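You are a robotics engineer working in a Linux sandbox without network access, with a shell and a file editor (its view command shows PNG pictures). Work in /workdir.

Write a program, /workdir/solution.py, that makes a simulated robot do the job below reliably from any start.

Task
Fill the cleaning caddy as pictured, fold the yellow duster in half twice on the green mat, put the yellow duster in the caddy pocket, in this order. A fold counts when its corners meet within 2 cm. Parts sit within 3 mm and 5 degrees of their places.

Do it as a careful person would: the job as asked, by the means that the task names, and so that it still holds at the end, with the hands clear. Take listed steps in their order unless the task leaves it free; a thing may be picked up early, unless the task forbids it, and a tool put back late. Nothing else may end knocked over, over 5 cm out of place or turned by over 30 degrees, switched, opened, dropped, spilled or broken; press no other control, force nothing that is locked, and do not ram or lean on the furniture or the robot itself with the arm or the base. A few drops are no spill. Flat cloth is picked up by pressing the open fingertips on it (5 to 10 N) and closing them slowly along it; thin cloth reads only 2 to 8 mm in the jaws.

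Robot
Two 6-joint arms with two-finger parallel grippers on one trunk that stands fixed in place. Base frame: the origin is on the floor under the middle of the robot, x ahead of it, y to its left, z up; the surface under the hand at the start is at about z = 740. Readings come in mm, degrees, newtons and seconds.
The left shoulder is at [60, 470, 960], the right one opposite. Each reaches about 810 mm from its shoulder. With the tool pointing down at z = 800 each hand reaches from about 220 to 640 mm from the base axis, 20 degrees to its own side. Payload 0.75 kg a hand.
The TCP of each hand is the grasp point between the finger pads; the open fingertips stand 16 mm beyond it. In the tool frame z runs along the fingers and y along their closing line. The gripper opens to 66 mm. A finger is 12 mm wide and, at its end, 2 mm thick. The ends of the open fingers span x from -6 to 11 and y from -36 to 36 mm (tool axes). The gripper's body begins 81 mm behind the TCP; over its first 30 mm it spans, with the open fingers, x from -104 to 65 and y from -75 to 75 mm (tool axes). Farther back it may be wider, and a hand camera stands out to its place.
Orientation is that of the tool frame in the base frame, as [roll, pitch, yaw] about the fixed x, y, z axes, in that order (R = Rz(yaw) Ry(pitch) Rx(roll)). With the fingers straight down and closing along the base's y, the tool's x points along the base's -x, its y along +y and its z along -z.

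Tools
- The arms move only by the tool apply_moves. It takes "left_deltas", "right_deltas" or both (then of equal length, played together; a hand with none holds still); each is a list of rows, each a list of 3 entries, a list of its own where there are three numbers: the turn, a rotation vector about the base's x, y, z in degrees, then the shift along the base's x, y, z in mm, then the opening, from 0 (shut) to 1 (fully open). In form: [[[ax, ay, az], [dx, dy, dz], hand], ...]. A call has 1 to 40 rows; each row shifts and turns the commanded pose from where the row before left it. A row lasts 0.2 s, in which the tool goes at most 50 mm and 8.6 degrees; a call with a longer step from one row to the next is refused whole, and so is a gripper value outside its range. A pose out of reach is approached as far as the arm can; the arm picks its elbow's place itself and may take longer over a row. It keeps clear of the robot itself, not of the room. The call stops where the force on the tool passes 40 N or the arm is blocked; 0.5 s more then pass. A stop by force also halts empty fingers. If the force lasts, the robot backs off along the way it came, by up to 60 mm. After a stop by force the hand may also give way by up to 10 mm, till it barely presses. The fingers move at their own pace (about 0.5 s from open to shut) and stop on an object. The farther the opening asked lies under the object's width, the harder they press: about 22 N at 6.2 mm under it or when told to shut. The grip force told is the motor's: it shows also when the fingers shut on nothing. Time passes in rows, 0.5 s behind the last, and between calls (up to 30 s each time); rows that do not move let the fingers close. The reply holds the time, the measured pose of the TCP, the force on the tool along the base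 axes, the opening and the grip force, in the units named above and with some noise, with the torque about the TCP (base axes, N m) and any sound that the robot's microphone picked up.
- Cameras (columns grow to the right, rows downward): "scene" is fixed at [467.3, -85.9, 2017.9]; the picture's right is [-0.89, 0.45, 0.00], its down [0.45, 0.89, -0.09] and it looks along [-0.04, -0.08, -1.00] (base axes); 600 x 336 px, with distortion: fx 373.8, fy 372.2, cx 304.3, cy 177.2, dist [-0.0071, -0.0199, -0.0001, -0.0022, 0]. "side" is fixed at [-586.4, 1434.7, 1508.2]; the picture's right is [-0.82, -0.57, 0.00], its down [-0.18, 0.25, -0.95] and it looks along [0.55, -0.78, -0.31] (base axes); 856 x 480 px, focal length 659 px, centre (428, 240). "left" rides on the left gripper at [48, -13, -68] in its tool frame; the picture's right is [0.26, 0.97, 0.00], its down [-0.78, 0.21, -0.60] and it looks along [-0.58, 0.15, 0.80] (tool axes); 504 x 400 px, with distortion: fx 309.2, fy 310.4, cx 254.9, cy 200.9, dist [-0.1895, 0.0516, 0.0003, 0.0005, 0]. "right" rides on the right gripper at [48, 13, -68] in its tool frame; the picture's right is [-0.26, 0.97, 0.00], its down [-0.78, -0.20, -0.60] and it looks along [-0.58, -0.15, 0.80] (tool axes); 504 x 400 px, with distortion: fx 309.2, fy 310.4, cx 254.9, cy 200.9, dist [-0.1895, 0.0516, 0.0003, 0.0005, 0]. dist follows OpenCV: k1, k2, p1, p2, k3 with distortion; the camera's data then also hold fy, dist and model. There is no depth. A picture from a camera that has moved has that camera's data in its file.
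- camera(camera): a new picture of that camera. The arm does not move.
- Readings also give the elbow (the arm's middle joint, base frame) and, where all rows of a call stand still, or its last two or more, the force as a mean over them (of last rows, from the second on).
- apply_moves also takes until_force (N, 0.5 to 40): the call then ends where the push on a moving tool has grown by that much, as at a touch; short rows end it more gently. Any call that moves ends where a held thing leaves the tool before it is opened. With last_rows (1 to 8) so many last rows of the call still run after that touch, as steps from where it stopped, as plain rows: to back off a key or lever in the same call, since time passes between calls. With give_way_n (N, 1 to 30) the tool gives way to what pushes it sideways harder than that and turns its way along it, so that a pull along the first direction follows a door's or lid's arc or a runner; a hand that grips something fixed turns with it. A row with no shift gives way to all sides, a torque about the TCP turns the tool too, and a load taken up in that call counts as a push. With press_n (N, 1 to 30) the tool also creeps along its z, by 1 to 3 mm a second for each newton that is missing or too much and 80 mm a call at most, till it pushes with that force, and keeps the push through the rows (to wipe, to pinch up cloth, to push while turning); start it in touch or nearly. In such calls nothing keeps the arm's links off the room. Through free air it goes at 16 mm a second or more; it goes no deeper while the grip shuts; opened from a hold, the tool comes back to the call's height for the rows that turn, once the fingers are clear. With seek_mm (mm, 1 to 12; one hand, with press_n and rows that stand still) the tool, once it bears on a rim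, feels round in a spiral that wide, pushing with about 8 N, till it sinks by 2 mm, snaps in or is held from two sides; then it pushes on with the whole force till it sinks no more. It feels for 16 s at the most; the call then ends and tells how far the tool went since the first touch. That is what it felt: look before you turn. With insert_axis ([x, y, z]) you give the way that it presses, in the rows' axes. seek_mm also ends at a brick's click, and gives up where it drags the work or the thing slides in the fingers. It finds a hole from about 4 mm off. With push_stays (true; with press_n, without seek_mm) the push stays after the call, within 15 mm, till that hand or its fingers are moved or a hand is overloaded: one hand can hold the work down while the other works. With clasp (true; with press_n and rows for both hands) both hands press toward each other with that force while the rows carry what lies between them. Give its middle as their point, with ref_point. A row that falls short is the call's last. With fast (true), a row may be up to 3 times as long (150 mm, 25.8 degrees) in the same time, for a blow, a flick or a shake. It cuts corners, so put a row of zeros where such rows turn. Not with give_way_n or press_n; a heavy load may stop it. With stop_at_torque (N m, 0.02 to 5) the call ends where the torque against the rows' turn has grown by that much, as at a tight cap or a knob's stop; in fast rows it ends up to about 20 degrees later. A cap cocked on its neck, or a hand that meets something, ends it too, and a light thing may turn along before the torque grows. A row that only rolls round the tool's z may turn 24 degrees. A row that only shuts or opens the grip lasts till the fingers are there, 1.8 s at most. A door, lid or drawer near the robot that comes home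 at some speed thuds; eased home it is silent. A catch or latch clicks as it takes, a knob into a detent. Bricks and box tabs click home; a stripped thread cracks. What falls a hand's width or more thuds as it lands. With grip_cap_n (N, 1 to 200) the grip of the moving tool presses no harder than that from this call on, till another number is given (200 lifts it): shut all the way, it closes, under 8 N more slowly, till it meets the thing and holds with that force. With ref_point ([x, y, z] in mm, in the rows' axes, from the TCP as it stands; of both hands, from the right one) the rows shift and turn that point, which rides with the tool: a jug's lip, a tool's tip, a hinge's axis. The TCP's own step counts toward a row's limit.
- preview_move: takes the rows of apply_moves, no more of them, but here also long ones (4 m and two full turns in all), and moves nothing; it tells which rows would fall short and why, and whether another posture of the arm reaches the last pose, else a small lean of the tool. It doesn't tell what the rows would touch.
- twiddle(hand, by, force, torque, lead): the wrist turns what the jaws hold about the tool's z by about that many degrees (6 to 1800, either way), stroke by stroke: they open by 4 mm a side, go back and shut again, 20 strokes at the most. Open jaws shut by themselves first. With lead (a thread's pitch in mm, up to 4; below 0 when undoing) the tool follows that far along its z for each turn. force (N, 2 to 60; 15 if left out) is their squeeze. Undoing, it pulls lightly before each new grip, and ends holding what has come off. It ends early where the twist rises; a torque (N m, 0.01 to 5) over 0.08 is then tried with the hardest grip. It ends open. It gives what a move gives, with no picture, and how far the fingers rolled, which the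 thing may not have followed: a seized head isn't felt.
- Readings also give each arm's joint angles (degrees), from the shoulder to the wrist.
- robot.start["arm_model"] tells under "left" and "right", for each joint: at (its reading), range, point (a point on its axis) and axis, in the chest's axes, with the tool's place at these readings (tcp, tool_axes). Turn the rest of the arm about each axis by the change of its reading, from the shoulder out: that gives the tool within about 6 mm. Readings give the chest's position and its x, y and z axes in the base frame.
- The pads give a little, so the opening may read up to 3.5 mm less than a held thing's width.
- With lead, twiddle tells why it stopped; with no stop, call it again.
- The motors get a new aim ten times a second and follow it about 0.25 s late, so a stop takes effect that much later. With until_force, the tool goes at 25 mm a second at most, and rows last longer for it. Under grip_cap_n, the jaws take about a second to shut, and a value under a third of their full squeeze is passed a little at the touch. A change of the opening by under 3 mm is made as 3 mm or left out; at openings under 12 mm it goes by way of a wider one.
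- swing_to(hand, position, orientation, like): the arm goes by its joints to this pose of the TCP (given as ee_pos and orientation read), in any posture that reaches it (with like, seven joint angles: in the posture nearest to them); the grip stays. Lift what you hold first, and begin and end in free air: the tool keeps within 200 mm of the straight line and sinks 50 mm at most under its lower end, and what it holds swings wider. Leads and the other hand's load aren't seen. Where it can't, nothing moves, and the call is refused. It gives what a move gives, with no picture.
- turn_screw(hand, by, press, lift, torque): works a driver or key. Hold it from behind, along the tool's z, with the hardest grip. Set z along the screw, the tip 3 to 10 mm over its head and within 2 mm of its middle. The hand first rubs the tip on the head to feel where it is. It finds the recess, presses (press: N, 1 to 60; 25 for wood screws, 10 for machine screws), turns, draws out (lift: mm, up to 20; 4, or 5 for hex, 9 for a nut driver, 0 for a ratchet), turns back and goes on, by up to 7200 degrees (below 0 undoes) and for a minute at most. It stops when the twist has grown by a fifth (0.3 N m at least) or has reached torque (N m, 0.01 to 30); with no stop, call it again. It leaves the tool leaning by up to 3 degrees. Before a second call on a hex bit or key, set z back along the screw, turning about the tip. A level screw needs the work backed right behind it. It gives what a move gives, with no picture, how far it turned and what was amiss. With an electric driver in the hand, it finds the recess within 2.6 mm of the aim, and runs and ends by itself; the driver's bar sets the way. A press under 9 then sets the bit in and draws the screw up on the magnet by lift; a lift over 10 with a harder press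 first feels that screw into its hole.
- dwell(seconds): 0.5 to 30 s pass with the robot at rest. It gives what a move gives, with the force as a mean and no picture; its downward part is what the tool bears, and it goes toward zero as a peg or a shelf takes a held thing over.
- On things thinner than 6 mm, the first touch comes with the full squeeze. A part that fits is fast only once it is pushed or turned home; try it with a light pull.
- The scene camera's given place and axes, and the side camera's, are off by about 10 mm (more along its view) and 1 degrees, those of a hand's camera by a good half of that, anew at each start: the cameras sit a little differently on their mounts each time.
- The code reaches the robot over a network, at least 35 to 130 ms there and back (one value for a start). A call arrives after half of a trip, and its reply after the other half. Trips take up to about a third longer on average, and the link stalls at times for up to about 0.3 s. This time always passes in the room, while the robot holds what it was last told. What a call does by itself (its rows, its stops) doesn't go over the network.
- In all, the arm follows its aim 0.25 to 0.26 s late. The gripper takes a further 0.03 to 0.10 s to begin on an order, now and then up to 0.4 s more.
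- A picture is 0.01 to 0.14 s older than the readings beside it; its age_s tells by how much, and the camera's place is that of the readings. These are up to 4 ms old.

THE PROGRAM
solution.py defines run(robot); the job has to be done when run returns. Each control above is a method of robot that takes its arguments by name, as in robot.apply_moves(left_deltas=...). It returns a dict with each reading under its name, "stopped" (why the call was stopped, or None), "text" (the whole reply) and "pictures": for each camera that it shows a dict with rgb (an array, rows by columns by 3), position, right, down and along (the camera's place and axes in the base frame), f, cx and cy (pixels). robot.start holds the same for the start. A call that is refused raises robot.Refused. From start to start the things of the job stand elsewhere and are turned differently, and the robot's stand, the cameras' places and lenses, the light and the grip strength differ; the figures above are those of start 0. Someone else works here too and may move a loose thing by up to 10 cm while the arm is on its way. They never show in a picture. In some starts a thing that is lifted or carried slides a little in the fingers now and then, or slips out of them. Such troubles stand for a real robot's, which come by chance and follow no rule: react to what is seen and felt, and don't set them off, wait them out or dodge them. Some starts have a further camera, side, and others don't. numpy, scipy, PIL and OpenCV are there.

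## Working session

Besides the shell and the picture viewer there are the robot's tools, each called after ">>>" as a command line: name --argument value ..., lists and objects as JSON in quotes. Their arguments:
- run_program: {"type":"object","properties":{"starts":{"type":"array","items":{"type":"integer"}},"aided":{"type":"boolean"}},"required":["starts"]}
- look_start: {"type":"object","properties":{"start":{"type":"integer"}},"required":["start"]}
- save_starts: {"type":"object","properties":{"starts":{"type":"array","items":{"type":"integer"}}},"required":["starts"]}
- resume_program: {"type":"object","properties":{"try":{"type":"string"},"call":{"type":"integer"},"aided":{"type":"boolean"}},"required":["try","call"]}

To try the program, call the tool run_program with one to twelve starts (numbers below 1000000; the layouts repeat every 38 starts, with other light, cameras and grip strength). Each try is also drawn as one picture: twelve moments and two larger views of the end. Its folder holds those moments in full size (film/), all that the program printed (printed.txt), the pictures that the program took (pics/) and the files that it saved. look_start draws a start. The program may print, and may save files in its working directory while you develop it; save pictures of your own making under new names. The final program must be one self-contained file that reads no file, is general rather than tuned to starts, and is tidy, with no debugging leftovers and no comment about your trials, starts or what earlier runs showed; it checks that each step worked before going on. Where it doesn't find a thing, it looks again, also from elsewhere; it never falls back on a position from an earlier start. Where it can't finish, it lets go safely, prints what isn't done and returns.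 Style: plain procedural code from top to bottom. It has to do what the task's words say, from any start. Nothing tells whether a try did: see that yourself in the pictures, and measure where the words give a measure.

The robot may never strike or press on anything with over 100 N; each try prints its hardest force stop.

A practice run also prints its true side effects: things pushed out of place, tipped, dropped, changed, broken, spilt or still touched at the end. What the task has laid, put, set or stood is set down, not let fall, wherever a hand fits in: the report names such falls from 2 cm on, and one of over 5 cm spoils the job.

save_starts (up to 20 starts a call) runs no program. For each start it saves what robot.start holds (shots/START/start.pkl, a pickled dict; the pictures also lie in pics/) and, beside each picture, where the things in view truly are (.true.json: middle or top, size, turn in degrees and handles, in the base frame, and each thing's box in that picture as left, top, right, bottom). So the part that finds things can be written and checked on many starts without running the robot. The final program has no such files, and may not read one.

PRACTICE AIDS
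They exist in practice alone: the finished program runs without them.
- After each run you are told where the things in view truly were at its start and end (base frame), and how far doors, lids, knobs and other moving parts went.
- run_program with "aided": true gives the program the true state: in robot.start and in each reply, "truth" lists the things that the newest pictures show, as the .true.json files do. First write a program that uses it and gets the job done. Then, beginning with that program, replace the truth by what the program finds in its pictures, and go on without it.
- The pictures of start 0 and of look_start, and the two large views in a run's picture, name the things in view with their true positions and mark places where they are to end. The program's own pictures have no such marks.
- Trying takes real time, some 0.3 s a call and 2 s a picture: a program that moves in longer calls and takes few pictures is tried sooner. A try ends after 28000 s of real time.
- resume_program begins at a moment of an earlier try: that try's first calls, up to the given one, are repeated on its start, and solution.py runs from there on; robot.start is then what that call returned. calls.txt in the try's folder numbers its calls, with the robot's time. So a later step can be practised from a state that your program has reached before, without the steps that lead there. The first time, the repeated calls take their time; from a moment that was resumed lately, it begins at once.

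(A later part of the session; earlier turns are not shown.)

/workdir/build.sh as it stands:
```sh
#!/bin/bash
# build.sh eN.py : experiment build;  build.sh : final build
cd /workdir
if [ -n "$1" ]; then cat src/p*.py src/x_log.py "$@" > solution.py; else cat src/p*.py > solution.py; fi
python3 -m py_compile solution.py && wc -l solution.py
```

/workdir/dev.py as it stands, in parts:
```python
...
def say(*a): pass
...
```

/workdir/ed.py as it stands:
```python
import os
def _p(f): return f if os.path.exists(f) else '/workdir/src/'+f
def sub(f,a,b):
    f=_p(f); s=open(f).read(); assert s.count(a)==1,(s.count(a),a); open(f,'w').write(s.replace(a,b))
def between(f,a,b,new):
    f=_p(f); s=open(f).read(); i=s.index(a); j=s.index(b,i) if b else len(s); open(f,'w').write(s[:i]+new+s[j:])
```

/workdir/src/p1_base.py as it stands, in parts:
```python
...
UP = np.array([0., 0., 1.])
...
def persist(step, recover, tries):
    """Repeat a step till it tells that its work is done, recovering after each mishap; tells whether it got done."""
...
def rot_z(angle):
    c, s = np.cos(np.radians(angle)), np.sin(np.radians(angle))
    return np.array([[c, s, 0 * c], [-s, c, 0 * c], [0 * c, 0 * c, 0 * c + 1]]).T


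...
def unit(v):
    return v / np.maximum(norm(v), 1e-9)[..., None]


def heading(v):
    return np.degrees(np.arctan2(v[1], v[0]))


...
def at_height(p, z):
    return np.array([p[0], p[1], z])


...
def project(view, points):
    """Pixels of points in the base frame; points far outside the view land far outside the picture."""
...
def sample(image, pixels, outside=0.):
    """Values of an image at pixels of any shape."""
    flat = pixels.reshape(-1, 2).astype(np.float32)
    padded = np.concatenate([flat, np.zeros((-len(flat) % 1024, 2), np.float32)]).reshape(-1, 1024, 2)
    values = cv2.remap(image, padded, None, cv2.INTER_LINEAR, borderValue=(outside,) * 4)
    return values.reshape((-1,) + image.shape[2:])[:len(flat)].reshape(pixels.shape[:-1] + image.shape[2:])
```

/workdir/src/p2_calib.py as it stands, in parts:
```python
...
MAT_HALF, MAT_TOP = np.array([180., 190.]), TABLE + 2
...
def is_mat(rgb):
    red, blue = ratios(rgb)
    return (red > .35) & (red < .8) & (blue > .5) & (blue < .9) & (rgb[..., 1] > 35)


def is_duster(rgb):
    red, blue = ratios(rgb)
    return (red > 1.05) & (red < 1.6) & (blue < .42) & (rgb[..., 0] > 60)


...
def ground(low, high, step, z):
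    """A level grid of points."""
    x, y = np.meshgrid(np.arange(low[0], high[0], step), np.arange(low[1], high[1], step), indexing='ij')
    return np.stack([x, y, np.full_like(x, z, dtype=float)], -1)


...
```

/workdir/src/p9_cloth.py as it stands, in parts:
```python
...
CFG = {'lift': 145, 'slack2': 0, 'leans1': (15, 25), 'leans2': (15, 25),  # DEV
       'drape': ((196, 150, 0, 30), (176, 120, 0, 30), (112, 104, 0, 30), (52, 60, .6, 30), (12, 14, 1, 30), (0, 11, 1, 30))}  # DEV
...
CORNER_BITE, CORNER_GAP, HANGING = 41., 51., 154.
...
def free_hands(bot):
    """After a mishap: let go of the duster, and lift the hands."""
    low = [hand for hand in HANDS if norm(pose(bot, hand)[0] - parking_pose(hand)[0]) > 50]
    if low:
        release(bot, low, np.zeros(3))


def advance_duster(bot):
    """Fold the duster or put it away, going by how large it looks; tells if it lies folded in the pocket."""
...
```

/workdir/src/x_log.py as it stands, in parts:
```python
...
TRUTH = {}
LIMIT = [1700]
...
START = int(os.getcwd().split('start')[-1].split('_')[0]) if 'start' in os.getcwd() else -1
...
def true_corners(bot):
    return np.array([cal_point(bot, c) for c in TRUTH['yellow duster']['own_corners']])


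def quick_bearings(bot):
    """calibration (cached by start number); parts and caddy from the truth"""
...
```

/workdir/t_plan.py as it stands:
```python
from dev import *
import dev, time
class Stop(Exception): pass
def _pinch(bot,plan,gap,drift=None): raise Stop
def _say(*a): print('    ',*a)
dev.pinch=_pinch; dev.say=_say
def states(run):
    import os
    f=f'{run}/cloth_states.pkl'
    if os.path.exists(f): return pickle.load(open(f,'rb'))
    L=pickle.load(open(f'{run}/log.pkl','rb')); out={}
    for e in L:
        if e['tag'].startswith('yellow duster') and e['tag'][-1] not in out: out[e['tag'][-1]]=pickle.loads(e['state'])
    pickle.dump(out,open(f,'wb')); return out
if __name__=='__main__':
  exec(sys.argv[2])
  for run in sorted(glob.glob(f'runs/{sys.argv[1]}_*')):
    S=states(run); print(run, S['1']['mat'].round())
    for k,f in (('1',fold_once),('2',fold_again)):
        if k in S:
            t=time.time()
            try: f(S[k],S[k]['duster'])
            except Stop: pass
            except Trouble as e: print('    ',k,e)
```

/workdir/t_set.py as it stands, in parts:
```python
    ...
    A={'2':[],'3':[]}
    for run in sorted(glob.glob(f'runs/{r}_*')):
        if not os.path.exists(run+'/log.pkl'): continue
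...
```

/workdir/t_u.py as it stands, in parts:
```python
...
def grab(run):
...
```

```bash
cd /workdir && cat > /tmp/e.py <<'EOF'
from ed import *
between('p9_cloth.py',"    under = at_height(held, MAT_TOP)","        bot['misses'] += 1","""    under = sample(view['rgb'], project(view, at_height(held, MAT_TOP) + ground((-10, -30), (13, 11), 2., 0) @ rot_z(heading(outward)).T))
    say('under', is_duster(under).sum(), is_mat(under).sum(), (true_corners(bot)[:, 2] - 742).round() if TRUTH else '')  # DEV
    if is_duster(under).sum() > is_mat(under).sum():
""")
EOF
PYTHONPATH=. python3 /tmp/e.py
cat > t_u2.py <<'EOF'
from t_u import *
for run in sorted(sum([glob.glob(f'runs/{r}_*') for r in sys.argv[1:]],[])):
  try:
    for d in grab(run):
        duster=d['duster']; v=d['view']
        outward = unit(duster['left'] - duster['away'])
        reach = duster['outline'] @ outward
        apex = duster['outline'][reach > reach.max() - 12].mean(0) - 4 * np.cross(UP, outward)
        held = at_height(apex + outward * (reach.max() - apex @ outward - CORNER_BITE), MAT_TOP + 3)
        under = sample(v['rgb'], project(v, at_height(held, MAT_TOP) + ground((-10, -30), (13, 11), 2., 0) @ rot_z(heading(outward)).T))
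        print(run[5:],is_duster(under).sum(), is_mat(under).sum(), d['z'] is not None and d['z'].min(),end=' | ')
  except Exception as e: print(run,repr(e))
EOF
python3 t_u2.py 046 047
cat > e31.py <<'EOF'


def experiment(bot):
    LIMIT[0] = 400
    k = STARTS.index(START) % 3
    CFG['leans2'] = (50, 25)
    CFG['drape'] = ((196, 150, 0, 15), (176, 120, 0, 15), (112, 104, .2, 20), (52, 60, .8, 30), (12, 14, 1, 30), (0, 11, 1, 30))
    CFG['leans1'] = [(30, 25), (45, 25), (60, 25)][k]
    quick_bearings(bot)
    say('cfg', k)
    persist(lambda: advance_duster(bot), lambda: free_hands(bot), 5)


STARTS = [154, 155, 162, 168, 170, 175, 0, 1, 7, 19, 22, 9]
EOF
./build.sh e31.py; python3 t_plan.py 046 "CFG['drape'] = ((196, 150, 0, 15), (176, 120, 0, 15), (112, 104, .2, 20), (52, 60, .8, 30), (12, 14, 1, 30), (0, 11, 1, 30));CFG['leans1'] = (60, 25);fold_again=lambda *a:0"
```

```text
046_start152 0 252 77.0 | 046_start154 0 252 73.0 | 046_start155 2 235 74.0 | 046_start157 0 252 80.0 | 046_start158 0 252 75.0 | 046_start162 111 9 -1.0 | 046_start163 0 252 75.0 | 046_start168 131 0 1.0 | 046_start169 0 252 76.0 | 046_start173 0 252 76.0 | 046_start175 29 206 1.0 | 046_start175 37 153 10.0 | 046_start175 8 222 1.0 | 047_start0 0 252 71.0 | 047_start1 0 252 83.0 | 047_start154 0 252 76.0 | 047_start155 0 252 76.0 | 047_start162 0 252 79.0 | 047_start168 125 1 1.0 | 047_start170 0 252 75.0 | 047_start175 0 252 71.0 | 047_start19 0 252 77.0 | 047_start22 0 252 72.0 | 047_start7 0 252 75.0 | 047_start9 0 252 72.0 | 2218 solution.py
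runs/046_start152 [ 412. -186.   -0.]
     plan 6.4 room 86 [21.  0.] [  0. 180.] [  0 -10   0   0   0  60  60  38  22   5   0] [ 0  0  0  0  0 60 60 53 32 25 25]
runs/046_start154 [505. -34.  -0.]
     plan 5.3 room 61 [9. 0.] [  0. 180.] [ 0  0  0  0  0 45 45 33 12  0 -5] [ 0  0  0  0  0 60 60 48 32 25 25]
runs/046_start155 [457. -88.   0.]
     plan 4.9 room 61 [9. 0.] [  0. 180.] [ 0  0  0  0  0 55 55 43 22  5  5] [ 0  0  0  0  0 60 60 53 32 25 25]
runs/046_start157 [459. -34.   0.]
     plan 4.8 room 61 [9. 0.] [  0. 180.] [ 0  0  0  0  0 55 55 43 22  5  5] [ 0  0  0  0  0 60 60 53 32 25 25]
runs/046_start158 [457.  13.   0.]
     plan 4.6 room 61 [9. 0.] [  0. 180.] [ 0  0  0  0  0 60 55 43 32 15 15] [ 0  0  0  0  0 60 60 53 32 25 25]
runs/046_start162 [468.   5.  -1.]
     plan 4.7 room 61 [9. 0.] [  0. 180.] [ 0  0  0  0  0 55 55 43 27 15 10] [ 0  0  0  0  0 60 60 53 32 25 25]
runs/046_start163 [458. -36.   0.]
     plan 5.0 room 91 [0. 0.] [0. 0.] [ 0  0  0  0  0 45 45 33 12  0  0] [ 0  0  0  0  0 60 60 53 32 25 25]
runs/046_start168 [ 512. -134.    0.]
     plan 6.9 room 86 [21.  0.] [  0. 180.] [  0 -10   0   0   0  60  55  33  12   0  -5] [ 0  0  0  0  0 60 60 48 32 25 25]
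runs/046_start169 [505. -39.  -0.]
     plan 6.1 room 95 [3. 0.] [0. 0.] [ 0  0  0  0  0 45 45 33  7 -5 -5] [ 0  0  0  0  0 60 60 48 32 25 25]
runs/046_start170 [461. -32.   0.]
     plan 4.9 room 61 [9. 0.] [  0. 180.] [ 0  0  0  0  0 55 55 43 22 10  5] [ 0  0  0  0  0 60 60 53 32 25 25]
runs/046_start173 [462. -83.   0.]
     plan 4.9 room 61 [9. 0.] [  0. 180.] [ 0  0  0  0  0 55 55 43 22  5  5] [ 0  0  0  0  0 60 60 53 32 25 25]
runs/046_start175 [414. -34.   0.]
     plan 4.7 room 61 [9. 0.] [  0. 180.] [ 0  0  0  0  0 55 55 43 22  5  5] [ 0  0  0  0  0 60 60 53 32 25 25]
```

```bash
cd /workdir && PYTHONPATH=. python3 -c "
from ed import *
sub('p9_cloth.py','    if is_duster(under).sum() > is_mat(under).sum():','    if is_duster(under).mean() > .15:')" && ./build.sh e31.py
```

```text
2218 solution.py
```

>>> run_program --starts '[154,155,162,168,170,175,0,1,7,19,22,9]' --aided true

```text
start 154: the program ran to its end; ended at 214 s after 56 calls; force stops 0; side effects: none; picture: runs/048_start154/film.png
truly, at the start (base frame, mm): cleaning caddy middle [475.0, -413.0, 753.0], turned 97.0 degrees; contact spray can middle [777.0, 230.0, 792.0], turned 134.0 degrees; key polish bottle middle [531.0, 404.0, 788.0], turned -45.0 degrees; swab tube middle [747.0, 389.0, 782.0], turned 0.0 degrees; key brush middle [536.0, 268.0, 786.0], turned 174.0 degrees; head cleaner bottle middle [594.0, 229.0, 775.0], turned -6.0 degrees; fader grease pot middle [611.0, 324.0, 763.0], turned 71.0 degrees; dust blower middle [357.0, 399.0, 794.0], turned 70.0 degrees; cleaning cassette box middle [460.0, 236.0, 773.0], turned -110.0 degrees; screen wipes pack middle [439.0, 324.0, 770.0], turned 158.0 degrees; yellow duster middle [511.0, -36.0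, 743.0], its own corners [[354.0, 98.0, 743.0], [376.0, -182.0, 744.0], [659.0, -165.0, 743.0], [637.0, 115.0, 743.0]], 100% lying open; green mat top [510.0, -35.0, 742.0], turned -90.0 degrees; caddy pocket top [548.0, -404.0, 746.0], turned 97.0 degrees; yellow patch plug middle [393.0, 684.0, 745.0], turned -177.0 degrees; yellow patch plug middle [437.0, 684.0, 745.0], turned -176.0 degrees; yellow patch lead middle [415.0, 587.0, 742.0]
truly, at the end (base frame, mm): cleaning caddy middle [475.0, -413.0, 753.0], turned 97.0 degrees; contact spray can middle [777.0, 230.0, 792.0], turned 134.0 degrees; key polish bottle middle [531.0, 404.0, 788.0], turned -45.0 degrees; swab tube middle [747.0, 389.0, 782.0], turned 0.0 degrees; key brush middle [536.0, 268.0, 786.0], turned 174.0 degrees; head cleaner bottle middle [594.0, 229.0, 775.0], turned -6.0 degrees; fader grease pot middle [611.0, 324.0, 763.0], turned 71.0 degrees; dust blower middle [357.0, 399.0, 794.0], turned 70.0 degrees; cleaning cassette box middle [460.0, 236.0, 773.0], turned -110.0 degrees; screen wipes pack middle [439.0, 324.0, 770.0], turned 158.0 degrees; yellow duster middle [555.0, -414.0, 754.0], its own corners [[497.0, -345.0, 749.0], [475.0, -374.0, 759.0], [488.0, -348.0, 756.0], [488.0, -375.0, 747.0]], 27% lying open; green mat top [510.0, -35.0, 742.0], turned -90.0 degrees; caddy pocket top [548.0, -404.0, 746.0], turned 97.0 degrees; yellow patch plug middle [393.0, 684.0, 745.0], turned -177.0 degrees; yellow patch lead middle [415.0, 587.0, 742.0]; yellow patch plug middle [437.0, 684.0, 745.0], turned -176.0 degrees
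Mishap: the left hand has not got hold of the duster

start 155: the program ran to its end; ended at 169 s after 48 calls; force stops 0; side effects: none; picture: runs/048_start155/film.png
truly, at the start (base frame, mm): cleaning caddy middle [472.0, -455.0, 753.0], turned 103.0 degrees; contact spray can middle [559.0, 207.0, 792.0], turned -19.0 degrees; key polish bottle middle [347.0, 202.0, 788.0], turned 78.0 degrees; swab tube middle [651.0, 319.0, 782.0], turned 174.0 degrees; key brush middle [601.0, 141.0, 786.0], turned 38.0 degrees; head cleaner bottle middle [280.0, 218.0, 775.0], turned 117.0 degrees; fader grease pot middle [336.0, 336.0, 763.0], turned -179.0 degrees; dust blower middle [642.0, 230.0, 794.0], turned -72.0 degrees; cleaning cassette box middle [528.0, 308.0, 773.0], turned -57.0 degrees; screen wipes pack middle [411.0, 190.0, 770.0], turned -113.0 degrees; yellow duster middle [470.0, -66.0, 743.0], its own corners [[320.0, 75.0, 743.0], [328.0, -206.0, 744.0], [612.0, -202.0, 743.0], [603.0, 79.0, 743.0]], 100% lying open; green mat top [460.0, -85.0, 742.0], turned -90.0 degrees; caddy pocket top [543.0, -438.0, 746.0], turned 103.0 degrees; caddy leaflet middle [738.0, -78.0, 873.0], turned -91.0 degrees
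truly, at the end (base frame, mm): cleaning caddy middle [472.0, -455.0, 753.0], turned 103.0 degrees; contact spray can middle [559.0, 207.0, 792.0], turned -19.0 degrees; key polish bottle middle [347.0, 202.0, 788.0], turned 78.0 degrees; swab tube middle [651.0, 319.0, 782.0], turned 174.0 degrees; key brush middle [601.0, 141.0, 786.0], turned 38.0 degrees; head cleaner bottle middle [280.0, 218.0, 775.0], turned 117.0 degrees; fader grease pot middle [336.0, 336.0, 763.0], turned -179.0 degrees; dust blower middle [642.0, 230.0, 794.0], turned -72.0 degrees; cleaning cassette box middle [528.0, 308.0, 773.0], turned -57.0 degrees; screen wipes pack middle [411.0, 190.0, 770.0], turned -113.0 degrees; yellow duster middle [555.0, -439.0, 753.0], its own corners [[479.0, -390.0, 747.0], [475.0, -406.0, 767.0], [472.0, -400.0, 765.0], [486.0, -409.0, 748.0]], 27% lying open; green mat top [460.0, -85.0, 742.0], turned -90.0 degrees; caddy pocket top [543.0, -438.0, 746.0], turned 103.0 degrees; yellow patch plug middle [343.0, 634.0, 745.0], turned -177.0 degrees; yellow patch plug middle [387.0, 634.0, 745.0], turned -176.0 degrees; yellow patch lead middle [365.0, 537.0, 742.0]

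start 162: the program ran to its end; ended at 265 s after 66 calls; force stops 0; side effects: none; picture: runs/048_start162/film.png
truly, at the start (base frame, mm): cleaning caddy middle [443.0, -311.0, 753.0], turned -96.0 degrees; contact spray can middle [368.0, 250.0, 792.0], turned 6.0 degrees; key polish bottle middle [639.0, 492.0, 788.0], turned -37.0 degrees; swab tube middle [292.0, 253.0, 782.0], turned 145.0 degrees; key brush middle [758.0, 355.0, 786.0], turned -107.0 degrees; head cleaner bottle middle [435.0, 260.0, 775.0], turned 7.0 degrees; fader grease pot middle [651.0, 317.0, 763.0], turned -16.0 degrees; dust blower middle [539.0, 456.0, 794.0], turned 82.0 degrees; cleaning cassette box middle [513.0, 307.0, 773.0], turned -86.0 degrees; screen wipes pack middle [394.0, 375.0, 770.0], turned -65.0 degrees; yellow duster middle [479.0, 5.0, 743.0], its own corners [[324.0, 141.0, 743.0], [342.0, -139.0, 744.0], [625.0, -126.0, 743.0], [607.0, 154.0, 743.0]], 100% lying open; green mat top [460.0, 15.0, 742.0], turned -90.0 degrees; caddy pocket top [370.0, -304.0, 746.0], turned -96.0 degrees; yellow patch plug middle [343.0, 734.0, 745.0], turned -177.0 degrees; yellow patch plug middle [387.0, 734.0, 745.0], turned -176.0 degrees; yellow patch lead middle [365.0, 637.0, 742.0]
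truly, at the end (base frame, mm): cleaning caddy middle [443.0, -311.0, 753.0], turned -96.0 degrees; contact spray can middle [368.0, 250.0, 792.0], turned 6.0 degrees; key polish bottle middle [639.0, 492.0, 788.0], turned -37.0 degrees; swab tube middle [292.0, 253.0, 782.0], turned 145.0 degrees; key brush middle [758.0, 355.0, 786.0], turned -107.0 degrees; head cleaner bottle middle [435.0, 260.0, 775.0], turned 7.0 degrees; fader grease pot middle [651.0, 317.0, 763.0], turned -16.0 degrees; dust blower middle [539.0, 456.0, 794.0], turned 82.0 degrees; cleaning cassette box middle [513.0, 307.0, 773.0], turned -86.0 degrees; screen wipes pack middle [394.0, 375.0, 770.0], turned -65.0 degrees; yellow duster middle [399.0, -72.0, 749.0], its own corners [[330.0, -26.0, 743.0], [312.0, -49.0, 750.0], [311.0, -39.0, 750.0], [318.0, -44.0, 745.0]], 27% lying open; green mat top [460.0, 15.0, 742.0], turned -90.0 degrees; caddy pocket top [370.0, -304.0, 746.0], turned -96.0 degrees; yellow patch lead middle [365.0, 637.0, 742.0]; yellow patch plug middle [343.0, 734.0, 745.0], turned -177.0 degrees; yellow patch plug middle [387.0, 734.0, 745.0], turned -176.0 degrees
Mishap: the left hand has not got hold of the duster
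Mishap: the left hand has not got hold of the duster
Mishap: the duster's lowest layer was not caught

start 168: the program ran to its end; ended at 238 s after 65 calls; force stops 1, the hardest at 40 N; side effects: care cloth is still touched; picture: runs/048_start168/film.png
truly, at the start (base frame, mm): cleaning caddy middle [643.0, -500.0, 753.0], turned 93.0 degrees; contact spray can middle [596.0, 102.0, 792.0], turned -62.0 degrees; key polish bottle middle [652.0, 298.0, 788.0], turned 128.0 degrees; swab tube middle [688.0, 204.0, 782.0], turned -22.0 degrees; key brush middle [485.0, 140.0, 786.0], turned -177.0 degrees; head cleaner bottle middle [680.0, 138.0, 775.0], turned 133.0 degrees; fader grease pot middle [395.0, 326.0, 763.0], turned 31.0 degrees; dust blower middle [574.0, 210.0, 794.0], turned -172.0 degrees; cleaning cassette box middle [422.0, 219.0, 773.0], turned -88.0 degrees; screen wipes pack middle [417.0, 117.0, 770.0], turned 65.0 degrees; yellow duster middle [511.0, -136.0, 743.0], its own corners [[354.0, -2.0, 743.0], [376.0, -282.0, 744.0], [659.0, -265.0, 743.0], [637.0, 15.0, 743.0]], 100% lying open; green mat top [510.0, -135.0, 742.0], turned -90.0 degrees; caddy pocket top [716.0, -496.0, 746.0], turned 93.0 degrees; yellow patch plug middle [393.0, 584.0, 745.0], turned -177.0 degrees; yellow patch plug middle [437.0, 584.0, 745.0], turned -176.0 degrees; modular synth middle [540.0, 755.0, 772.0], turned -90.0 degrees
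truly, at the end (base frame, mm): cleaning caddy middle [643.0, -500.0, 753.0], turned 93.0 degrees; contact spray can middle [596.0, 102.0, 792.0], turned -62.0 degrees; key polish bottle middle [652.0, 298.0, 788.0], turned 128.0 degrees; swab tube middle [688.0, 204.0, 782.0], turned -22.0 degrees; key brush middle [485.0, 140.0, 786.0], turned -177.0 degrees; head cleaner bottle middle [680.0, 138.0, 775.0], turned 133.0 degrees; fader grease pot middle [395.0, 326.0, 763.0], turned 31.0 degrees; dust blower middle [574.0, 210.0, 794.0], turned -172.0 degrees; cleaning cassette box middle [422.0, 219.0, 773.0], turned -88.0 degrees; screen wipes pack middle [417.0, 117.0, 770.0], turned 65.0 degrees; yellow duster middle [427.0, -114.0, 749.0], its own corners [[359.0, -79.0, 743.0], [358.0, -84.0, 757.0], [358.0, -85.0, 743.0], [353.0, -105.0, 743.0]], 26% lying open; green mat top [510.0, -135.0, 742.0], turned -90.0 degrees; caddy pocket top [716.0, -496.0, 746.0], turned 93.0 degrees; yellow patch plug middle [393.0, 584.0, 745.0], turned -177.0 degrees; yellow patch plug middle [437.0, 584.0, 745.0], turned -176.0 degrees; yellow patch lead middle [415.0, 487.0, 742.0]
Mishap: the left hand has not got hold of the duster
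Mishap: the duster's lowest layer was not caught
Mishap: stopped in row 11 (right hand): the force on the tool passed its limit at 40 N (the readings are from after the stop); the commanded pose is now the measured one

start 170: the program ran to its end; ended at 242 s after 62 calls; force stops 0; side effects: none; picture: runs/048_start170/film.png
truly, at the start (base frame, mm): cleaning caddy middle [494.0, -403.0, 754.0], turned -173.0 degrees; contact spray can middle [699.0, 207.0, 792.0], turned -84.0 degrees; key polish bottle middle [694.0, 271.0, 788.0], turned -34.0 degrees; swab tube middle [631.0, 362.0, 782.0], turned -159.0 degrees; key brush middle [514.0, 349.0, 786.0], turned -107.0 degrees; head cleaner bottle middle [459.0, 350.0, 775.0], turned -42.0 degrees; fader grease pot middle [371.0, 222.0, 763.0], turned 136.0 degrees; dust blower middle [486.0, 217.0, 794.0], turned -28.0 degrees; cleaning cassette box middle [312.0, 327.0, 773.0], turned -48.0 degrees; screen wipes pack middle [600.0, 292.0, 770.0], turned 99.0 degrees; yellow duster middle [461.0, -36.0, 743.0], its own corners [[304.0, 98.0, 743.0], [326.0, -182.0, 744.0], [609.0, -165.0, 743.0], [587.0, 115.0, 743.0]], 100% lying open; green mat top [460.0, -35.0, 742.0], turned -90.0 degrees; caddy pocket top [485.0, -330.0, 747.0], turned -173.0 degrees; caddy leaflet middle [745.0, -44.0, 873.0], turned -91.0 degrees; orange patch lead middle [455.0, 512.0, 742.0]; purple patch lead middle [545.0, 512.0, 742.0]
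truly, at the end (base frame, mm): cleaning caddy middle [494.0, -403.0, 754.0], turned -173.0 degrees; contact spray can middle [699.0, 207.0, 792.0], turned -84.0 degrees; key polish bottle middle [694.0, 271.0, 788.0], turned -34.0 degrees; swab tube middle [631.0, 362.0, 782.0], turned -159.0 degrees; key brush middle [514.0, 349.0, 786.0], turned -107.0 degrees; head cleaner bottle middle [459.0, 350.0, 775.0], turned -42.0 degrees; fader grease pot middle [371.0, 222.0, 763.0], turned 136.0 degrees; dust blower middle [486.0, 217.0, 794.0], turned -28.0 degrees; cleaning cassette box middle [312.0, 327.0, 773.0], turned -48.0 degrees; screen wipes pack middle [600.0, 292.0, 770.0], turned 99.0 degrees; yellow duster middle [395.0, -118.0, 749.0], its own corners [[321.0, -78.0, 743.0], [324.0, -77.0, 766.0], [317.0, -80.0, 769.0], [329.0, -83.0, 744.0]], 27% lying open; green mat top [460.0, -35.0, 742.0], turned -90.0 degrees; caddy pocket top [485.0, -330.0, 747.0], turned -173.0 degrees; yellow patch plug middle [343.0, 684.0, 745.0], turned -177.0 degrees; yellow patch lead middle [365.0, 587.0, 742.0]; yellow patch plug middle [387.0, 684.0, 745.0], turned -176.0 degrees
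Mishap: the left hand has not got hold of the duster
Mishap: the left hand has not got hold of the duster
Mishap: the duster's lowest layer was not caught

start 175: the program ran to its end; ended at 180 s after 54 calls; force stops 0; side effects: none; picture: runs/048_start175/film.png
truly, at the start (base frame, mm): cleaning caddy middle [445.0, -397.0, 753.0], turned -88.0 degrees; contact spray can middle [428.0, 225.0, 792.0], turned -55.0 degrees; key polish bottle middle [324.0, 210.0, 788.0], turned 58.0 degrees; swab tube middle [487.0, 259.0, 782.0], turned 95.0 degrees; key brush middle [703.0, 208.0, 786.0], turned 179.0 degrees; head cleaner bottle middle [582.0, 425.0, 775.0], turned -60.0 degrees; fader grease pot middle [584.0, 343.0, 763.0], turned -160.0 degrees; dust blower middle [583.0, 219.0, 794.0], turned -102.0 degrees; cleaning cassette box middle [376.0, 317.0, 773.0], turned -55.0 degrees; screen wipes pack middle [254.0, 311.0, 770.0], turned -109.0 degrees; yellow duster middle [406.0, -12.0, 743.0], its own corners [[254.0, 127.0, 743.0], [266.0, -154.0, 744.0], [550.0, -146.0, 743.0], [537.0, 135.0, 743.0]], 100% lying open; green mat top [410.0, -35.0, 742.0], turned -90.0 degrees; caddy pocket top [371.0, -400.0, 746.0], turned -88.0 degrees; caddy leaflet middle [694.0, -47.0, 873.0], turned -91.0 degrees; orange patch lead middle [405.0, 512.0, 742.0]
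truly, at the end (base frame, mm): cleaning caddy middle [445.0, -397.0, 753.0], turned -88.0 degrees; contact spray can middle [428.0, 225.0, 792.0], turned -55.0 degrees; key polish bottle middle [324.0, 210.0, 788.0], turned 58.0 degrees; swab tube middle [487.0, 259.0, 782.0], turned 95.0 degrees; key brush middle [703.0, 208.0, 786.0], turned 179.0 degrees; head cleaner bottle middle [582.0, 425.0, 775.0], turned -60.0 degrees; fader grease pot middle [584.0, 343.0, 763.0], turned -160.0 degrees; dust blower middle [583.0, 219.0, 794.0], turned -102.0 degrees; cleaning cassette box middle [376.0, 317.0, 773.0], turned -55.0 degrees; screen wipes pack middle [254.0, 311.0, 770.0], turned -109.0 degrees; yellow duster middle [384.0, -397.0, 753.0], its own corners [[320.0, -340.0, 747.0], [315.0, -338.0, 757.0], [307.0, -342.0, 757.0], [321.0, -356.0, 747.0]], 28% lying open; green mat top [410.0, -35.0, 742.0], turned -90.0 degrees; caddy pocket top [371.0, -400.0, 746.0], turned -88.0 degrees; yellow patch lead middle [315.0, 587.0, 742.0]; orange patch plug middle [383.0, 609.0, 745.0], turned -177.0 degrees; orange patch lead middle [405.0, 512.0, 742.0]

start 0: the program ran to its end; ended at 219 s after 70 calls; force stops 0; side effects: none; picture: runs/048_start0/film.png
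truly, at the start (base frame, mm): cleaning caddy middle [496.0, -529.0, 753.0], turned -92.0 degrees; contact spray can middle [306.0, 272.0, 792.0], turned -56.0 degrees; key polish bottle middle [548.0, 134.0, 788.0], turned 142.0 degrees; swab tube middle [579.0, 216.0, 782.0], turned -48.0 degrees; key brush middle [475.0, 73.0, 786.0], turned -59.0 degrees; head cleaner bottle middle [617.0, 140.0, 775.0], turned -5.0 degrees; fader grease pot middle [309.0, 60.0, 763.0], turned -157.0 degrees; dust blower middle [489.0, 254.0, 794.0], turned -165.0 degrees; cleaning cassette box middle [459.0, 160.0, 773.0], turned -109.0 degrees; screen wipes pack middle [415.0, 66.0, 770.0], turned -98.0 degrees; yellow duster middle [414.0, -217.0, 743.0], its own corners [[252.0, -90.0, 743.0], [285.0, -369.0, 744.0], [567.0, -340.0, 743.0], [534.0, -61.0, 743.0]], 100% lying open; green mat top [410.0, -185.0, 742.0], turned -90.0 degrees; caddy pocket top [423.0, -527.0, 746.0], turned -92.0 degrees; modular synth middle [440.0, 705.0, 772.0], turned -90.0 degrees; yellow patch plug middle [337.0, 534.0, 745.0], turned -176.0 degrees; yellow patch plug middle [293.0, 534.0, 745.0], turned -177.0 degrees
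truly, at the end (base frame, mm): cleaning caddy middle [496.0, -529.0, 753.0], turned -92.0 degrees; contact spray can middle [306.0, 272.0, 792.0], turned -56.0 degrees; key polish bottle middle [548.0, 134.0, 788.0], turned 142.0 degrees; swab tube middle [579.0, 216.0, 782.0], turned -48.0 degrees; key brush middle [475.0, 73.0, 786.0], turned -59.0 degrees; head cleaner bottle middle [617.0, 140.0, 775.0], turned -5.0 degrees; fader grease pot middle [309.0, 60.0, 763.0], turned -157.0 degrees; dust blower middle [489.0, 254.0, 794.0], turned -165.0 degrees; cleaning cassette box middle [459.0, 160.0, 773.0], turned -109.0 degrees; screen wipes pack middle [413.0, 66.0, 770.0], turned -98.0 degrees; yellow duster middle [365.0, -150.0, 747.0], its own corners [[301.0, -94.0, 743.0], [288.0, -105.0, 759.0], [287.0, -106.0, 745.0], [298.0, -122.0, 743.0]], 28% lying open; green mat top [410.0, -185.0, 742.0], turned -90.0 degrees; caddy pocket top [423.0, -527.0, 746.0], turned -92.0 degrees; yellow patch plug middle [293.0, 534.0, 745.0], turned -177.0 degrees; yellow patch plug middle [337.0, 534.0, 745.0], turned -176.0 degrees; modular synth middle [440.0, 705.0, 772.0], turned -90.0 degrees
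Mishap: the duster's lowest layer was not caught
Mishap: the duster's lowest layer was not caught
Mishap: the duster's lowest layer was not caught

start 1: the program ran to its end; ended at 210 s after 55 calls; force stops 0; side effects: none; picture: runs/048_start1/film.png
truly, at the start (base frame, mm): cleaning caddy middle [454.0, -427.0, 753.0], turned 91.0 degrees; contact spray can middle [535.0, 214.0, 792.0], turned -46.0 degrees; key polish bottle middle [466.0, 107.0, 788.0], turned 100.0 degrees; swab tube middle [693.0, 181.0, 782.0], turned 66.0 degrees; key brush middle [515.0, 309.0, 786.0], turned 68.0 degrees; head cleaner bottle middle [622.0, 248.0, 775.0], turned 74.0 degrees; fader grease pot middle [319.0, 132.0, 763.0], turned -145.0 degrees; dust blower middle [622.0, 160.0, 794.0], turned 43.0 degrees; cleaning cassette box middle [337.0, 254.0, 773.0], turned -65.0 degrees; screen wipes pack middle [390.0, 117.0, 770.0], turned 102.0 degrees; yellow duster middle [461.0, -136.0, 743.0], its own corners [[304.0, -2.0, 743.0], [326.0, -282.0, 744.0], [609.0, -265.0, 743.0], [587.0, 15.0, 743.0]], 100% lying open; green mat top [460.0, -135.0, 742.0], turned -90.0 degrees; caddy pocket top [527.0, -427.0, 746.0], turned 91.0 degrees; yellow patch plug middle [387.0, 584.0, 745.0], turned -176.0 degrees; yellow patch plug middle [343.0, 584.0, 745.0], turned -177.0 degrees; modular synth middle [490.0, 755.0, 772.0], turned -90.0 degrees
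truly, at the end (base frame, mm): cleaning caddy middle [454.0, -427.0, 753.0], turned 91.0 degrees; contact spray can middle [535.0, 214.0, 792.0], turned -46.0 degrees; key polish bottle middle [466.0, 107.0, 788.0], turned 100.0 degrees; swab tube middle [693.0, 181.0, 782.0], turned 66.0 degrees; key brush middle [515.0, 309.0, 786.0], turned 68.0 degrees; head cleaner bottle middle [622.0, 248.0, 775.0], turned 74.0 degrees; fader grease pot middle [319.0, 132.0, 763.0], turned -145.0 degrees; dust blower middle [622.0, 160.0, 794.0], turned 43.0 degrees; cleaning cassette box middle [337.0, 254.0, 773.0], turned -65.0 degrees; screen wipes pack middle [390.0, 117.0, 770.0], turned 102.0 degrees; yellow duster middle [529.0, -435.0, 752.0], its own corners [[470.0, -362.0, 747.0], [468.0, -376.0, 761.0], [466.0, -365.0, 759.0], [467.0, -386.0, 747.0]], 26% lying open; green mat top [460.0, -135.0, 742.0], turned -90.0 degrees; caddy pocket top [527.0, -427.0, 746.0], turned 91.0 degrees; yellow patch plug middle [343.0, 584.0, 745.0], turned -177.0 degrees; yellow patch plug middle [387.0, 584.0, 745.0], turned -176.0 degrees; yellow patch lead middle [365.0, 487.0, 742.0]
Mishap: the left hand has not got hold of the duster

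start 7: the program ran to its end; ended at 171 s after 50 calls; force stops 0; side effects: none; picture: runs/048_start7/film.png
truly, at the start (base frame, mm): cleaning caddy middle [473.0, -357.0, 753.0], turned -84.0 degrees; contact spray can middle [543.0, 362.0, 792.0], turned 81.0 degrees; key polish bottle middle [475.0, 301.0, 788.0], turned -53.0 degrees; swab tube middle [368.0, 369.0, 782.0], turned -47.0 degrees; key brush middle [684.0, 293.0, 786.0], turned 179.0 degrees; head cleaner bottle middle [593.0, 316.0, 775.0], turned 91.0 degrees; fader grease pot middle [294.0, 228.0, 763.0], turned -141.0 degrees; dust blower middle [317.0, 438.0, 794.0], turned -31.0 degrees; cleaning cassette box middle [452.0, 413.0, 773.0], turned -81.0 degrees; screen wipes pack middle [392.0, 285.0, 770.0], turned 8.0 degrees; yellow duster middle [481.0, 5.0, 743.0], its own corners [[325.0, 140.0, 743.0], [345.0, -140.0, 744.0], [628.0, -125.0, 743.0], [608.0, 155.0, 743.0]], 100% lying open; green mat top [460.0, 15.0, 742.0], turned -90.0 degrees; caddy pocket top [400.0, -365.0, 746.0], turned -84.0 degrees
truly, at the end (base frame, mm): cleaning caddy middle [473.0, -357.0, 753.0], turned -84.0 degrees; contact spray can middle [543.0, 362.0, 792.0], turned 81.0 degrees; key polish bottle middle [475.0, 301.0, 788.0], turned -53.0 degrees; swab tube middle [368.0, 369.0, 782.0], turned -47.0 degrees; key brush middle [684.0, 293.0, 786.0], turned 179.0 degrees; head cleaner bottle middle [593.0, 316.0, 775.0], turned 91.0 degrees; fader grease pot middle [294.0, 228.0, 763.0], turned -141.0 degrees; dust blower middle [317.0, 438.0, 794.0], turned -31.0 degrees; cleaning cassette box middle [452.0, 413.0, 773.0], turned -81.0 degrees; screen wipes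 pack middle [392.0, 285.0, 770.0], turned 8.0 degrees; yellow duster middle [410.0, -372.0, 752.0], its own corners [[354.0, -300.0, 751.0], [333.0, -328.0, 760.0], [336.0, -316.0, 755.0], [346.0, -326.0, 747.0]], 28% lying open; green mat top [460.0, 15.0, 742.0], turned -90.0 degrees; caddy pocket top [400.0, -365.0, 746.0], turned -84.0 degrees; yellow patch lead middle [365.0, 637.0, 742.0]; yellow patch plug middle [343.0, 734.0, 745.0], turned -177.0 degrees; yellow patch plug middle [387.0, 734.0, 745.0], turned -176.0 degrees

start 19: the program ran to its end; ended at 179 s after 52 calls; force stops 0; side effects: none; picture: runs/048_start19/film.png
truly, at the start (base frame, mm): cleaning caddy middle [528.0, -528.0, 753.0], turned -82.0 degrees; contact spray can middle [281.0, 149.0, 792.0], turned 72.0 degrees; key polish bottle middle [514.0, 255.0, 788.0], turned 165.0 degrees; swab tube middle [446.0, 125.0, 782.0], turned 69.0 degrees; key brush middle [517.0, 108.0, 786.0], turned 135.0 degrees; head cleaner bottle middle [569.0, 129.0, 775.0], turned 9.0 degrees; fader grease pot middle [626.0, 246.0, 763.0], turned -4.0 degrees; dust blower middle [378.0, 120.0, 794.0], turned -99.0 degrees; cleaning cassette box middle [456.0, 211.0, 773.0], turned -86.0 degrees; screen wipes pack middle [404.0, 190.0, 770.0], turned -125.0 degrees; yellow duster middle [454.0, -145.0, 743.0], its own corners [[304.0, -3.0, 743.0], [311.0, -284.0, 744.0], [595.0, -282.0, 743.0], [588.0, -1.0, 743.0]], 100% lying open; green mat top [460.0, -135.0, 742.0], turned -90.0 degrees; caddy pocket top [455.0, -538.0, 746.0], turned -82.0 degrees; yellow patch plug middle [387.0, 584.0, 745.0], turned -176.0 degrees; yellow patch plug middle [343.0, 584.0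, 745.0], turned -177.0 degrees; modular synth middle [490.0, 755.0, 772.0], turned -90.0 degrees
truly, at the end (base frame, mm): cleaning caddy middle [528.0, -528.0, 753.0], turned -82.0 degrees; contact spray can middle [281.0, 149.0, 792.0], turned 72.0 degrees; key polish bottle middle [514.0, 255.0, 788.0], turned 165.0 degrees; swab tube middle [446.0, 125.0, 782.0], turned 69.0 degrees; key brush middle [517.0, 108.0, 786.0], turned 135.0 degrees; head cleaner bottle middle [569.0, 129.0, 775.0], turned 9.0 degrees; fader grease pot middle [626.0, 246.0, 763.0], turned -4.0 degrees; dust blower middle [378.0, 120.0, 794.0], turned -99.0 degrees; cleaning cassette box middle [456.0, 211.0, 773.0], turned -86.0 degrees; screen wipes pack middle [404.0, 190.0, 770.0], turned -125.0 degrees; yellow duster middle [460.0, -545.0, 751.0], its own corners [[402.0, -475.0, 747.0], [396.0, -492.0, 752.0], [386.0, -486.0, 749.0], [386.0, -499.0, 750.0]], 28% lying open; green mat top [460.0, -135.0, 742.0], turned -90.0 degrees; caddy pocket top [455.0, -538.0, 746.0], turned -82.0 degrees; yellow patch plug middle [343.0, 584.0, 745.0], turned -177.0 degrees; yellow patch plug middle [387.0, 584.0, 745.0], turned -176.0 degrees; yellow patch lead middle [365.0, 487.0, 742.0]

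start 22: the program ran to its end; ended at 229 s after 55 calls; force stops 0; side effects: none; picture: runs/048_start22/film.png
truly, at the start (base frame, mm): cleaning caddy middle [495.0, -355.0, 753.0], turned -76.0 degrees; contact spray can middle [596.0, 337.0, 792.0], turned 48.0 degrees; key polish bottle middle [492.0, 408.0, 788.0], turned -14.0 degrees; swab tube middle [599.0, 433.0, 782.0], turned 35.0 degrees; key brush middle [703.0, 279.0, 786.0], turned 42.0 degrees; head cleaner bottle middle [428.0, 326.0, 775.0], turned -176.0 degrees; fader grease pot middle [308.0, 259.0, 763.0], turned -23.0 degrees; dust blower middle [685.0, 468.0, 794.0], turned 156.0 degrees; cleaning cassette box middle [297.0, 394.0, 773.0], turned -74.0 degrees; screen wipes pack middle [517.0, 243.0, 770.0], turned -168.0 degrees; yellow duster middle [448.0, 44.0, 743.0], its own corners [[297.0, 185.0, 743.0], [307.0, -96.0, 744.0], [590.0, -92.0, 743.0], [581.0, 189.0, 743.0]], 100% lying open; green mat top [460.0, 15.0, 742.0], turned -90.0 degrees; caddy pocket top [423.0, -374.0, 746.0], turned -76.0 degrees; yellow patch plug middle [343.0, 734.0, 745.0], turned -177.0 degrees; yellow patch plug middle [387.0, 734.0, 745.0], turned -176.0 degrees; yellow patch lead middle [365.0, 637.0, 742.0]
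truly, at the end (base frame, mm): cleaning caddy middle [495.0, -355.0, 753.0], turned -76.0 degrees; contact spray can middle [596.0, 337.0, 792.0], turned 48.0 degrees; key polish bottle middle [492.0, 408.0, 788.0], turned -14.0 degrees; swab tube middle [599.0, 433.0, 782.0], turned 35.0 degrees; key brush middle [703.0, 279.0, 786.0], turned 42.0 degrees; head cleaner bottle middle [428.0, 326.0, 775.0], turned -176.0 degrees; fader grease pot middle [308.0, 259.0, 763.0], turned -23.0 degrees; dust blower middle [685.0, 468.0, 794.0], turned 156.0 degrees; cleaning cassette box middle [297.0, 394.0, 773.0], turned -74.0 degrees; screen wipes pack middle [517.0, 243.0, 770.0], turned -168.0 degrees; yellow duster middle [427.0, -387.0, 751.0], its own corners [[349.0, -341.0, 747.0], [351.0, -339.0, 755.0], [351.0, -327.0, 747.0], [347.0, -348.0, 748.0]], 28% lying open; green mat top [460.0, 15.0, 742.0], turned -90.0 degrees; caddy pocket top [423.0, -374.0, 746.0], turned -76.0 degrees; yellow patch lead middle [365.0, 637.0, 742.0]; yellow patch plug middle [343.0, 734.0, 745.0], turned -177.0 degrees; yellow patch plug middle [387.0, 734.0, 745.0], turned -176.0 degrees
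Mishap: the left hand has not got hold of the duster

start 9: the program ran to its end; ended at 219 s after 67 calls; force stops 0; side effects: none; picture: runs/048_start9/film.png
truly, at the start (base frame, mm): cleaning caddy middle [548.0, -442.0, 753.0], turned 100.0 degrees; contact spray can middle [321.0, 179.0, 792.0], turned 97.0 degrees; key polish bottle middle [556.0, 334.0, 788.0], turned 69.0 degrees; swab tube middle [721.0, 346.0, 782.0], turned -73.0 degrees; key brush middle [720.0, 283.0, 786.0], turned -155.0 degrees; head cleaner bottle middle [601.0, 258.0, 775.0], turned 149.0 degrees; fader grease pot middle [306.0, 303.0, 763.0], turned 7.0 degrees; dust blower middle [519.0, 171.0, 794.0], turned -111.0 degrees; cleaning cassette box middle [453.0, 266.0, 773.0], turned -44.0 degrees; screen wipes pack middle [298.0, 122.0, 771.0], turned -138.0 degrees; yellow duster middle [438.0, -76.0, 743.0], its own corners [[281.0, 58.0, 743.0], [303.0, -223.0, 744.0], [587.0, -204.0, 743.0], [564.0, 76.0, 743.0]], 100% lying open; green mat top [460.0, -85.0, 742.0], turned -90.0 degrees; caddy pocket top [621.0, -429.0, 746.0], turned 100.0 degrees; yellow patch plug middle [343.0, 634.0, 745.0], turned -177.0 degrees; yellow patch plug middle [387.0, 634.0, 745.0], turned -176.0 degrees; modular synth middle [490.0, 805.0, 772.0], turned -90.0 degrees
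truly, at the end (base frame, mm): cleaning caddy middle [548.0, -442.0, 753.0], turned 100.0 degrees; contact spray can middle [321.0, 179.0, 792.0], turned 97.0 degrees; key polish bottle middle [556.0, 334.0, 788.0], turned 69.0 degrees; swab tube middle [721.0, 346.0, 782.0], turned -73.0 degrees; key brush middle [720.0, 283.0, 786.0], turned -155.0 degrees; head cleaner bottle middle [601.0, 258.0, 775.0], turned 149.0 degrees; fader grease pot middle [306.0, 303.0, 763.0], turned 7.0 degrees; dust blower middle [519.0, 171.0, 794.0], turned -111.0 degrees; cleaning cassette box middle [453.0, 266.0, 773.0], turned -44.0 degrees; screen wipes pack middle [298.0, 122.0, 771.0], turned -138.0 degrees; yellow duster middle [400.0, -143.0, 747.0], its own corners [[338.0, -86.0, 743.0], [320.0, -104.0, 766.0], [321.0, -100.0, 748.0], [333.0, -114.0, 743.0]], 28% lying open; green mat top [460.0, -85.0, 742.0], turned -90.0 degrees; caddy pocket top [621.0, -429.0, 746.0], turned 100.0 degrees; yellow patch plug middle [343.0, 634.0, 745.0], turned -177.0 degrees; yellow patch plug middle [387.0, 634.0, 745.0], turned -176.0 degrees; yellow patch lead middle [365.0, 537.0, 742.0]
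Mishap: the duster's lowest layer was not caught
Mishap: the duster's lowest layer was not caught
Mishap: the duster's lowest layer was not caught
```

```bash
cd /workdir && cat > t_l.sh <<'EOF'
#!/bin/bash
# t_l.sh RUN : one line per start
for d in $(ls -d runs/$1_* | sort -t t -k3 -n); do echo "${d#*start}: $(grep -h "cfg\|\] R \[\|\] R[0-9]\|TROUBLE\|stroke\|Error\|gaps\|stopped" $d/say.txt | cut -d' ' -f3- | uniq | tr -s ' ' | tr '\n' ';')"; done | sed 's/;R \[[^;]*overhang -\?[0-9]\?[0-9];$//' | sed 's/ overhang [0-9-]*//g' | sort -t' ' -k3,3 -s
EOF
./t_l.sh 048
```

```text
0: cfg 0;gaps 4.6 2.3;R1 [ 7 -2] [-3 -3];gaps 3.8 4.6;R [18 22 21] [-18 -11 -23] z748 max 31;gaps 3.4;TROUBLE the duster's lowest layer was not caught;R [ 7 16 17] [-24 -10 -16] z764 max 31;gaps 3.8;TROUBLE the duster's lowest layer was not caught;R [ 9 17 16] [-25 -11 -15] z766 max 32;gaps 3.4;TROUBLE the duster's lowest layer was not caught;
19: cfg 0;gaps 2.2 4.3;R1 [ 9 -1] [-3 -2];gaps 4.9 1.9;R [13 17 16] [-16 -7 -16] z748 max 23;gaps 5.0;R3 [18 17 7] [-23 -10 -16] z752 max 29
154: cfg 0;gaps 2.2 2.2;R1 [ 6 -3] [-4 -2];gaps 2.0 3.3;TROUBLE the left hand has not got hold of the duster;gaps 3.3 4.4;R [18 12 26] [-16 2 -27] z746 max 38;gaps 4.2;R3 [12 9 25] [-29 -2 -26] z759 max 38
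168: cfg 0;gaps 2.2 3.1;R1 [ 6 -1] [-4 -1];gaps 2.0 1.7;TROUBLE the left hand has not got hold of the duster;gaps 3.4 5.0;R [16 17 6] [-17 -6 -5] z749 max 23;gaps 4.2;TROUBLE the duster's lowest layer was not caught;R [ 0 -3 -4] [-24 -8 -7] z761 max 24;pinch stopped stopped in row 11 (right hand): the force on the tool passed its limit at 40 N (the readings are from after the stop); the commanded pose is now the measured one;TROUBLE stopped in row 11 (right hand): the force on the tool passed its limit at 40 N (the readings are from after the stop); the commanded pose is now the measured one;
1: cfg 1;gaps 4.5 3.1;R1 [ 5 -4] [-4 -3];gaps 2.2 2.0;TROUBLE the left hand has not got hold of the duster;gaps 4.2 5.0;R [11 4 7] [-12 4 -12] z749 max 17;gaps 3.9;R3 [3 4 2] [-24 -3 -14] z761 max 24
22: cfg 1;gaps 6.1 2.2;R1 [ 3 -3] [-7 -2];gaps 2.1 1.9;TROUBLE the left hand has not got hold of the duster;gaps 3.5 1.9;R [ 4 -2 4] [-5 16 -4] z749 max 22;gaps 5.0;R3 [ 4 -5 -2] [-6 13 1] z755 max 21
155: cfg 1;gaps 2.3 2.3;R1 [ 4 -4] [-4 -3];gaps 2.6 3.6;R [ 7 10 10] [ -4 -1 -11] z749 max 16;gaps 4.0;R3 [ 0 10 9] [-20 -7 -14] z767 max 26
170: cfg 1;gaps 3.2 2.2;R1 [ 1 -3] [-8 -4];gaps 2.2 1.9;TROUBLE the left hand has not got hold of the duster;gaps 2.2 2.8;TROUBLE the left hand has not got hold of the duster;gaps 4.2 2.9;R [3 9 1] [2 3 0] z749 max 9;gaps 3.2;TROUBLE the duster's lowest layer was not caught;
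7: cfg 2;gaps 2.2 2.2;R1 [ 1 -2] [-9 -4];gaps 4.8 1.8;R [17 19 21] [ -6 -1 -16] z747 max 27;gaps 4.6;R3 [11 20 24] [-25 -14 -26] z760 max 36
9: cfg 2;gaps 3.5 2.2;R1 [ 4 -4] [-4 -3];gaps 3.5 1.9;R [16 20 19] [-14 -4 -17] z748 max 26;gaps 4.2;TROUBLE the duster's lowest layer was not caught;R [ 6 17 20] [-23 -9 -18] z763 max 33;gaps 3.5;TROUBLE the duster's lowest layer was not caught;R [ 6 19 23] [-27 -13 -16] z765 max 35;gaps 3.8;TROUBLE the duster's lowest layer was not caught;
162: cfg 2;gaps 2.2 2.2;R1 [ 4 -2] [-9 -1];gaps 2.0 1.8;TROUBLE the left hand has not got hold of the duster;gaps 1.8 2.2;TROUBLE the left hand has not got hold of the duster;gaps 2.8 4.4;R [20 23 28] [-11 -3 -21] z747 max 35;gaps 5.4;TROUBLE the duster's lowest layer was not caught;
175: cfg 2;gaps 4.6 3.0;R1 [ 7 -3] [ 0 -3];pinch stopped stopped in row 11 (right hand): the held thing left the tool; the commanded pose is now the measured one;gaps 3.6 2.0;R [ 6 12 2] [-9 -4 -3] z749 max 13;gaps 4.6;R3 [ 1 13 5] [-16 0 3] z757 max 22
```

```bash
cd /workdir && ls -t e*.py | tr '\n' ' '; echo; for r in $(ls -d runs/0[12]*_* runs/03*_* | cut -c6-8 | uniq); do d=$(ls -d runs/${r}_* | head -1); echo "$r n=$(ls -d runs/${r}_* | wc -l): $(grep -h '^def ' $d/solution.py | sed 's/def //;s/(.*//' | grep -i 'fold\|pinch\|drape\|halve\|carry\|corner\|pocket\|stroke\|lay\|flip\|swing' | tr '\n' ' ')"; done
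```

```text
e31.py e30.py e0.py e24.py e26.py e25.py e23.py e22.py e21.py e20.py e19.py e18.py e17.py e16.py e15.py e14.py e13.py e12.py e11.py e10.py e9.py e8.py e7.py ed.py e6.py e5.py e4.py e2.py e3.py e1.py errfit.py 
010 n=2: play plan_carry 
011 n=8: play plan_carry 
012 n=4: play plan_carry 
013 n=3: play plan_carry carry_over 
014 n=1: play plan_carry carry_over 
015 n=4: play plan_carry carry_over 
016 n=12: play plan_carry carry_over true_corners pinch 
017 n=12: play plan_carry carry_over pinch true_corners carry_path 
018 n=12: play plan_carry carry_over pinch true_corners carry_path 
019 n=12: play plan_carry carry_over corners_of pinch true_corners 
020 n=12: play plan_carry carry_over corners_of pinch true_corners first_fold 
021 n=12: play plan_carry carry_over corners_of pinch true_corners first_fold 
022 n=12: play plan_carry carry_over corners_of pinch true_corners first_fold 
023 n=2: play plan_carry carry_over corners_of pinch true_corners first_fold edge_pinch 
024 n=12: play plan_carry carry_over corners_of pinch true_corners first_fold edge_pinch 
025 n=1: play plan_carry carry_over corners_of pinch true_corners 
026 n=3: play plan_carry carry_over corners_of pinch true_corners folding second_folds first_fold second_fold edge_pinch 
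027 n=6: play plan_carry carry_over corners_of pinch true_corners folding first_fold edge_pinch 
028 n=9: play plan_carry carry_over corners_of pinch true_corners folding first_fold edge_pinch 
029 n=1: play plan_carry carry_over corners_of pinch true_corners folding first_fold edge_pinch 
030 n=1: play plan_carry carry_over corners_of pinch true_corners folding first_fold edge_pinch 
031 n=1: play plan_carry carry_over corners_of pinch true_corners folding first_fold edge_pinch 
032 n=8: play plan_carry carry_over corners_of pinch halve fold_once fold_again true_corners folds 
033 n=12: play plan_carry carry_over corners_of pinch halve fold_once fold_again true_corners folds by_corner 
034 n=12: play plan_carry carry_over corners_of pinch check_pinch halve fold_once fold_again plan_pocketing put_in_pocket true_corners 
035 n=12: play plan_carry carry_over corners_of pinch check_pinch halve fold_once fold_again plan_pocketing lay_back drop_corner put_in_pocket is_in_pocket true_corners corner_report 
036 n=12: play plan_carry carry_over corners_of pinch check_pinch halve fold_once fold_again plan_pocketing lay_back drop_corner put_in_pocket is_in_pocket true_corners corner_report 
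037 n=12: play plan_carry carry_over corners_of pinch check_pinch halve fold_once fold_again plan_pocketing lay_back drop_corner put_in_pocket is_in_pocket true_corners corner_report 
038 n=12: play plan_carry carry_over corners_of pinch check_pinch halve fold_once fold_again plan_pocketing lay_back drop_corner put_in_pocket is_in_pocket true_corners corner_report 
039 n=12: play plan_carry carry_over corners_of pinch check_pinch halve fold_once fold_again plan_pocketing lay_back drop_corner put_in_pocket is_in_pocket true_corners corner_report 
```

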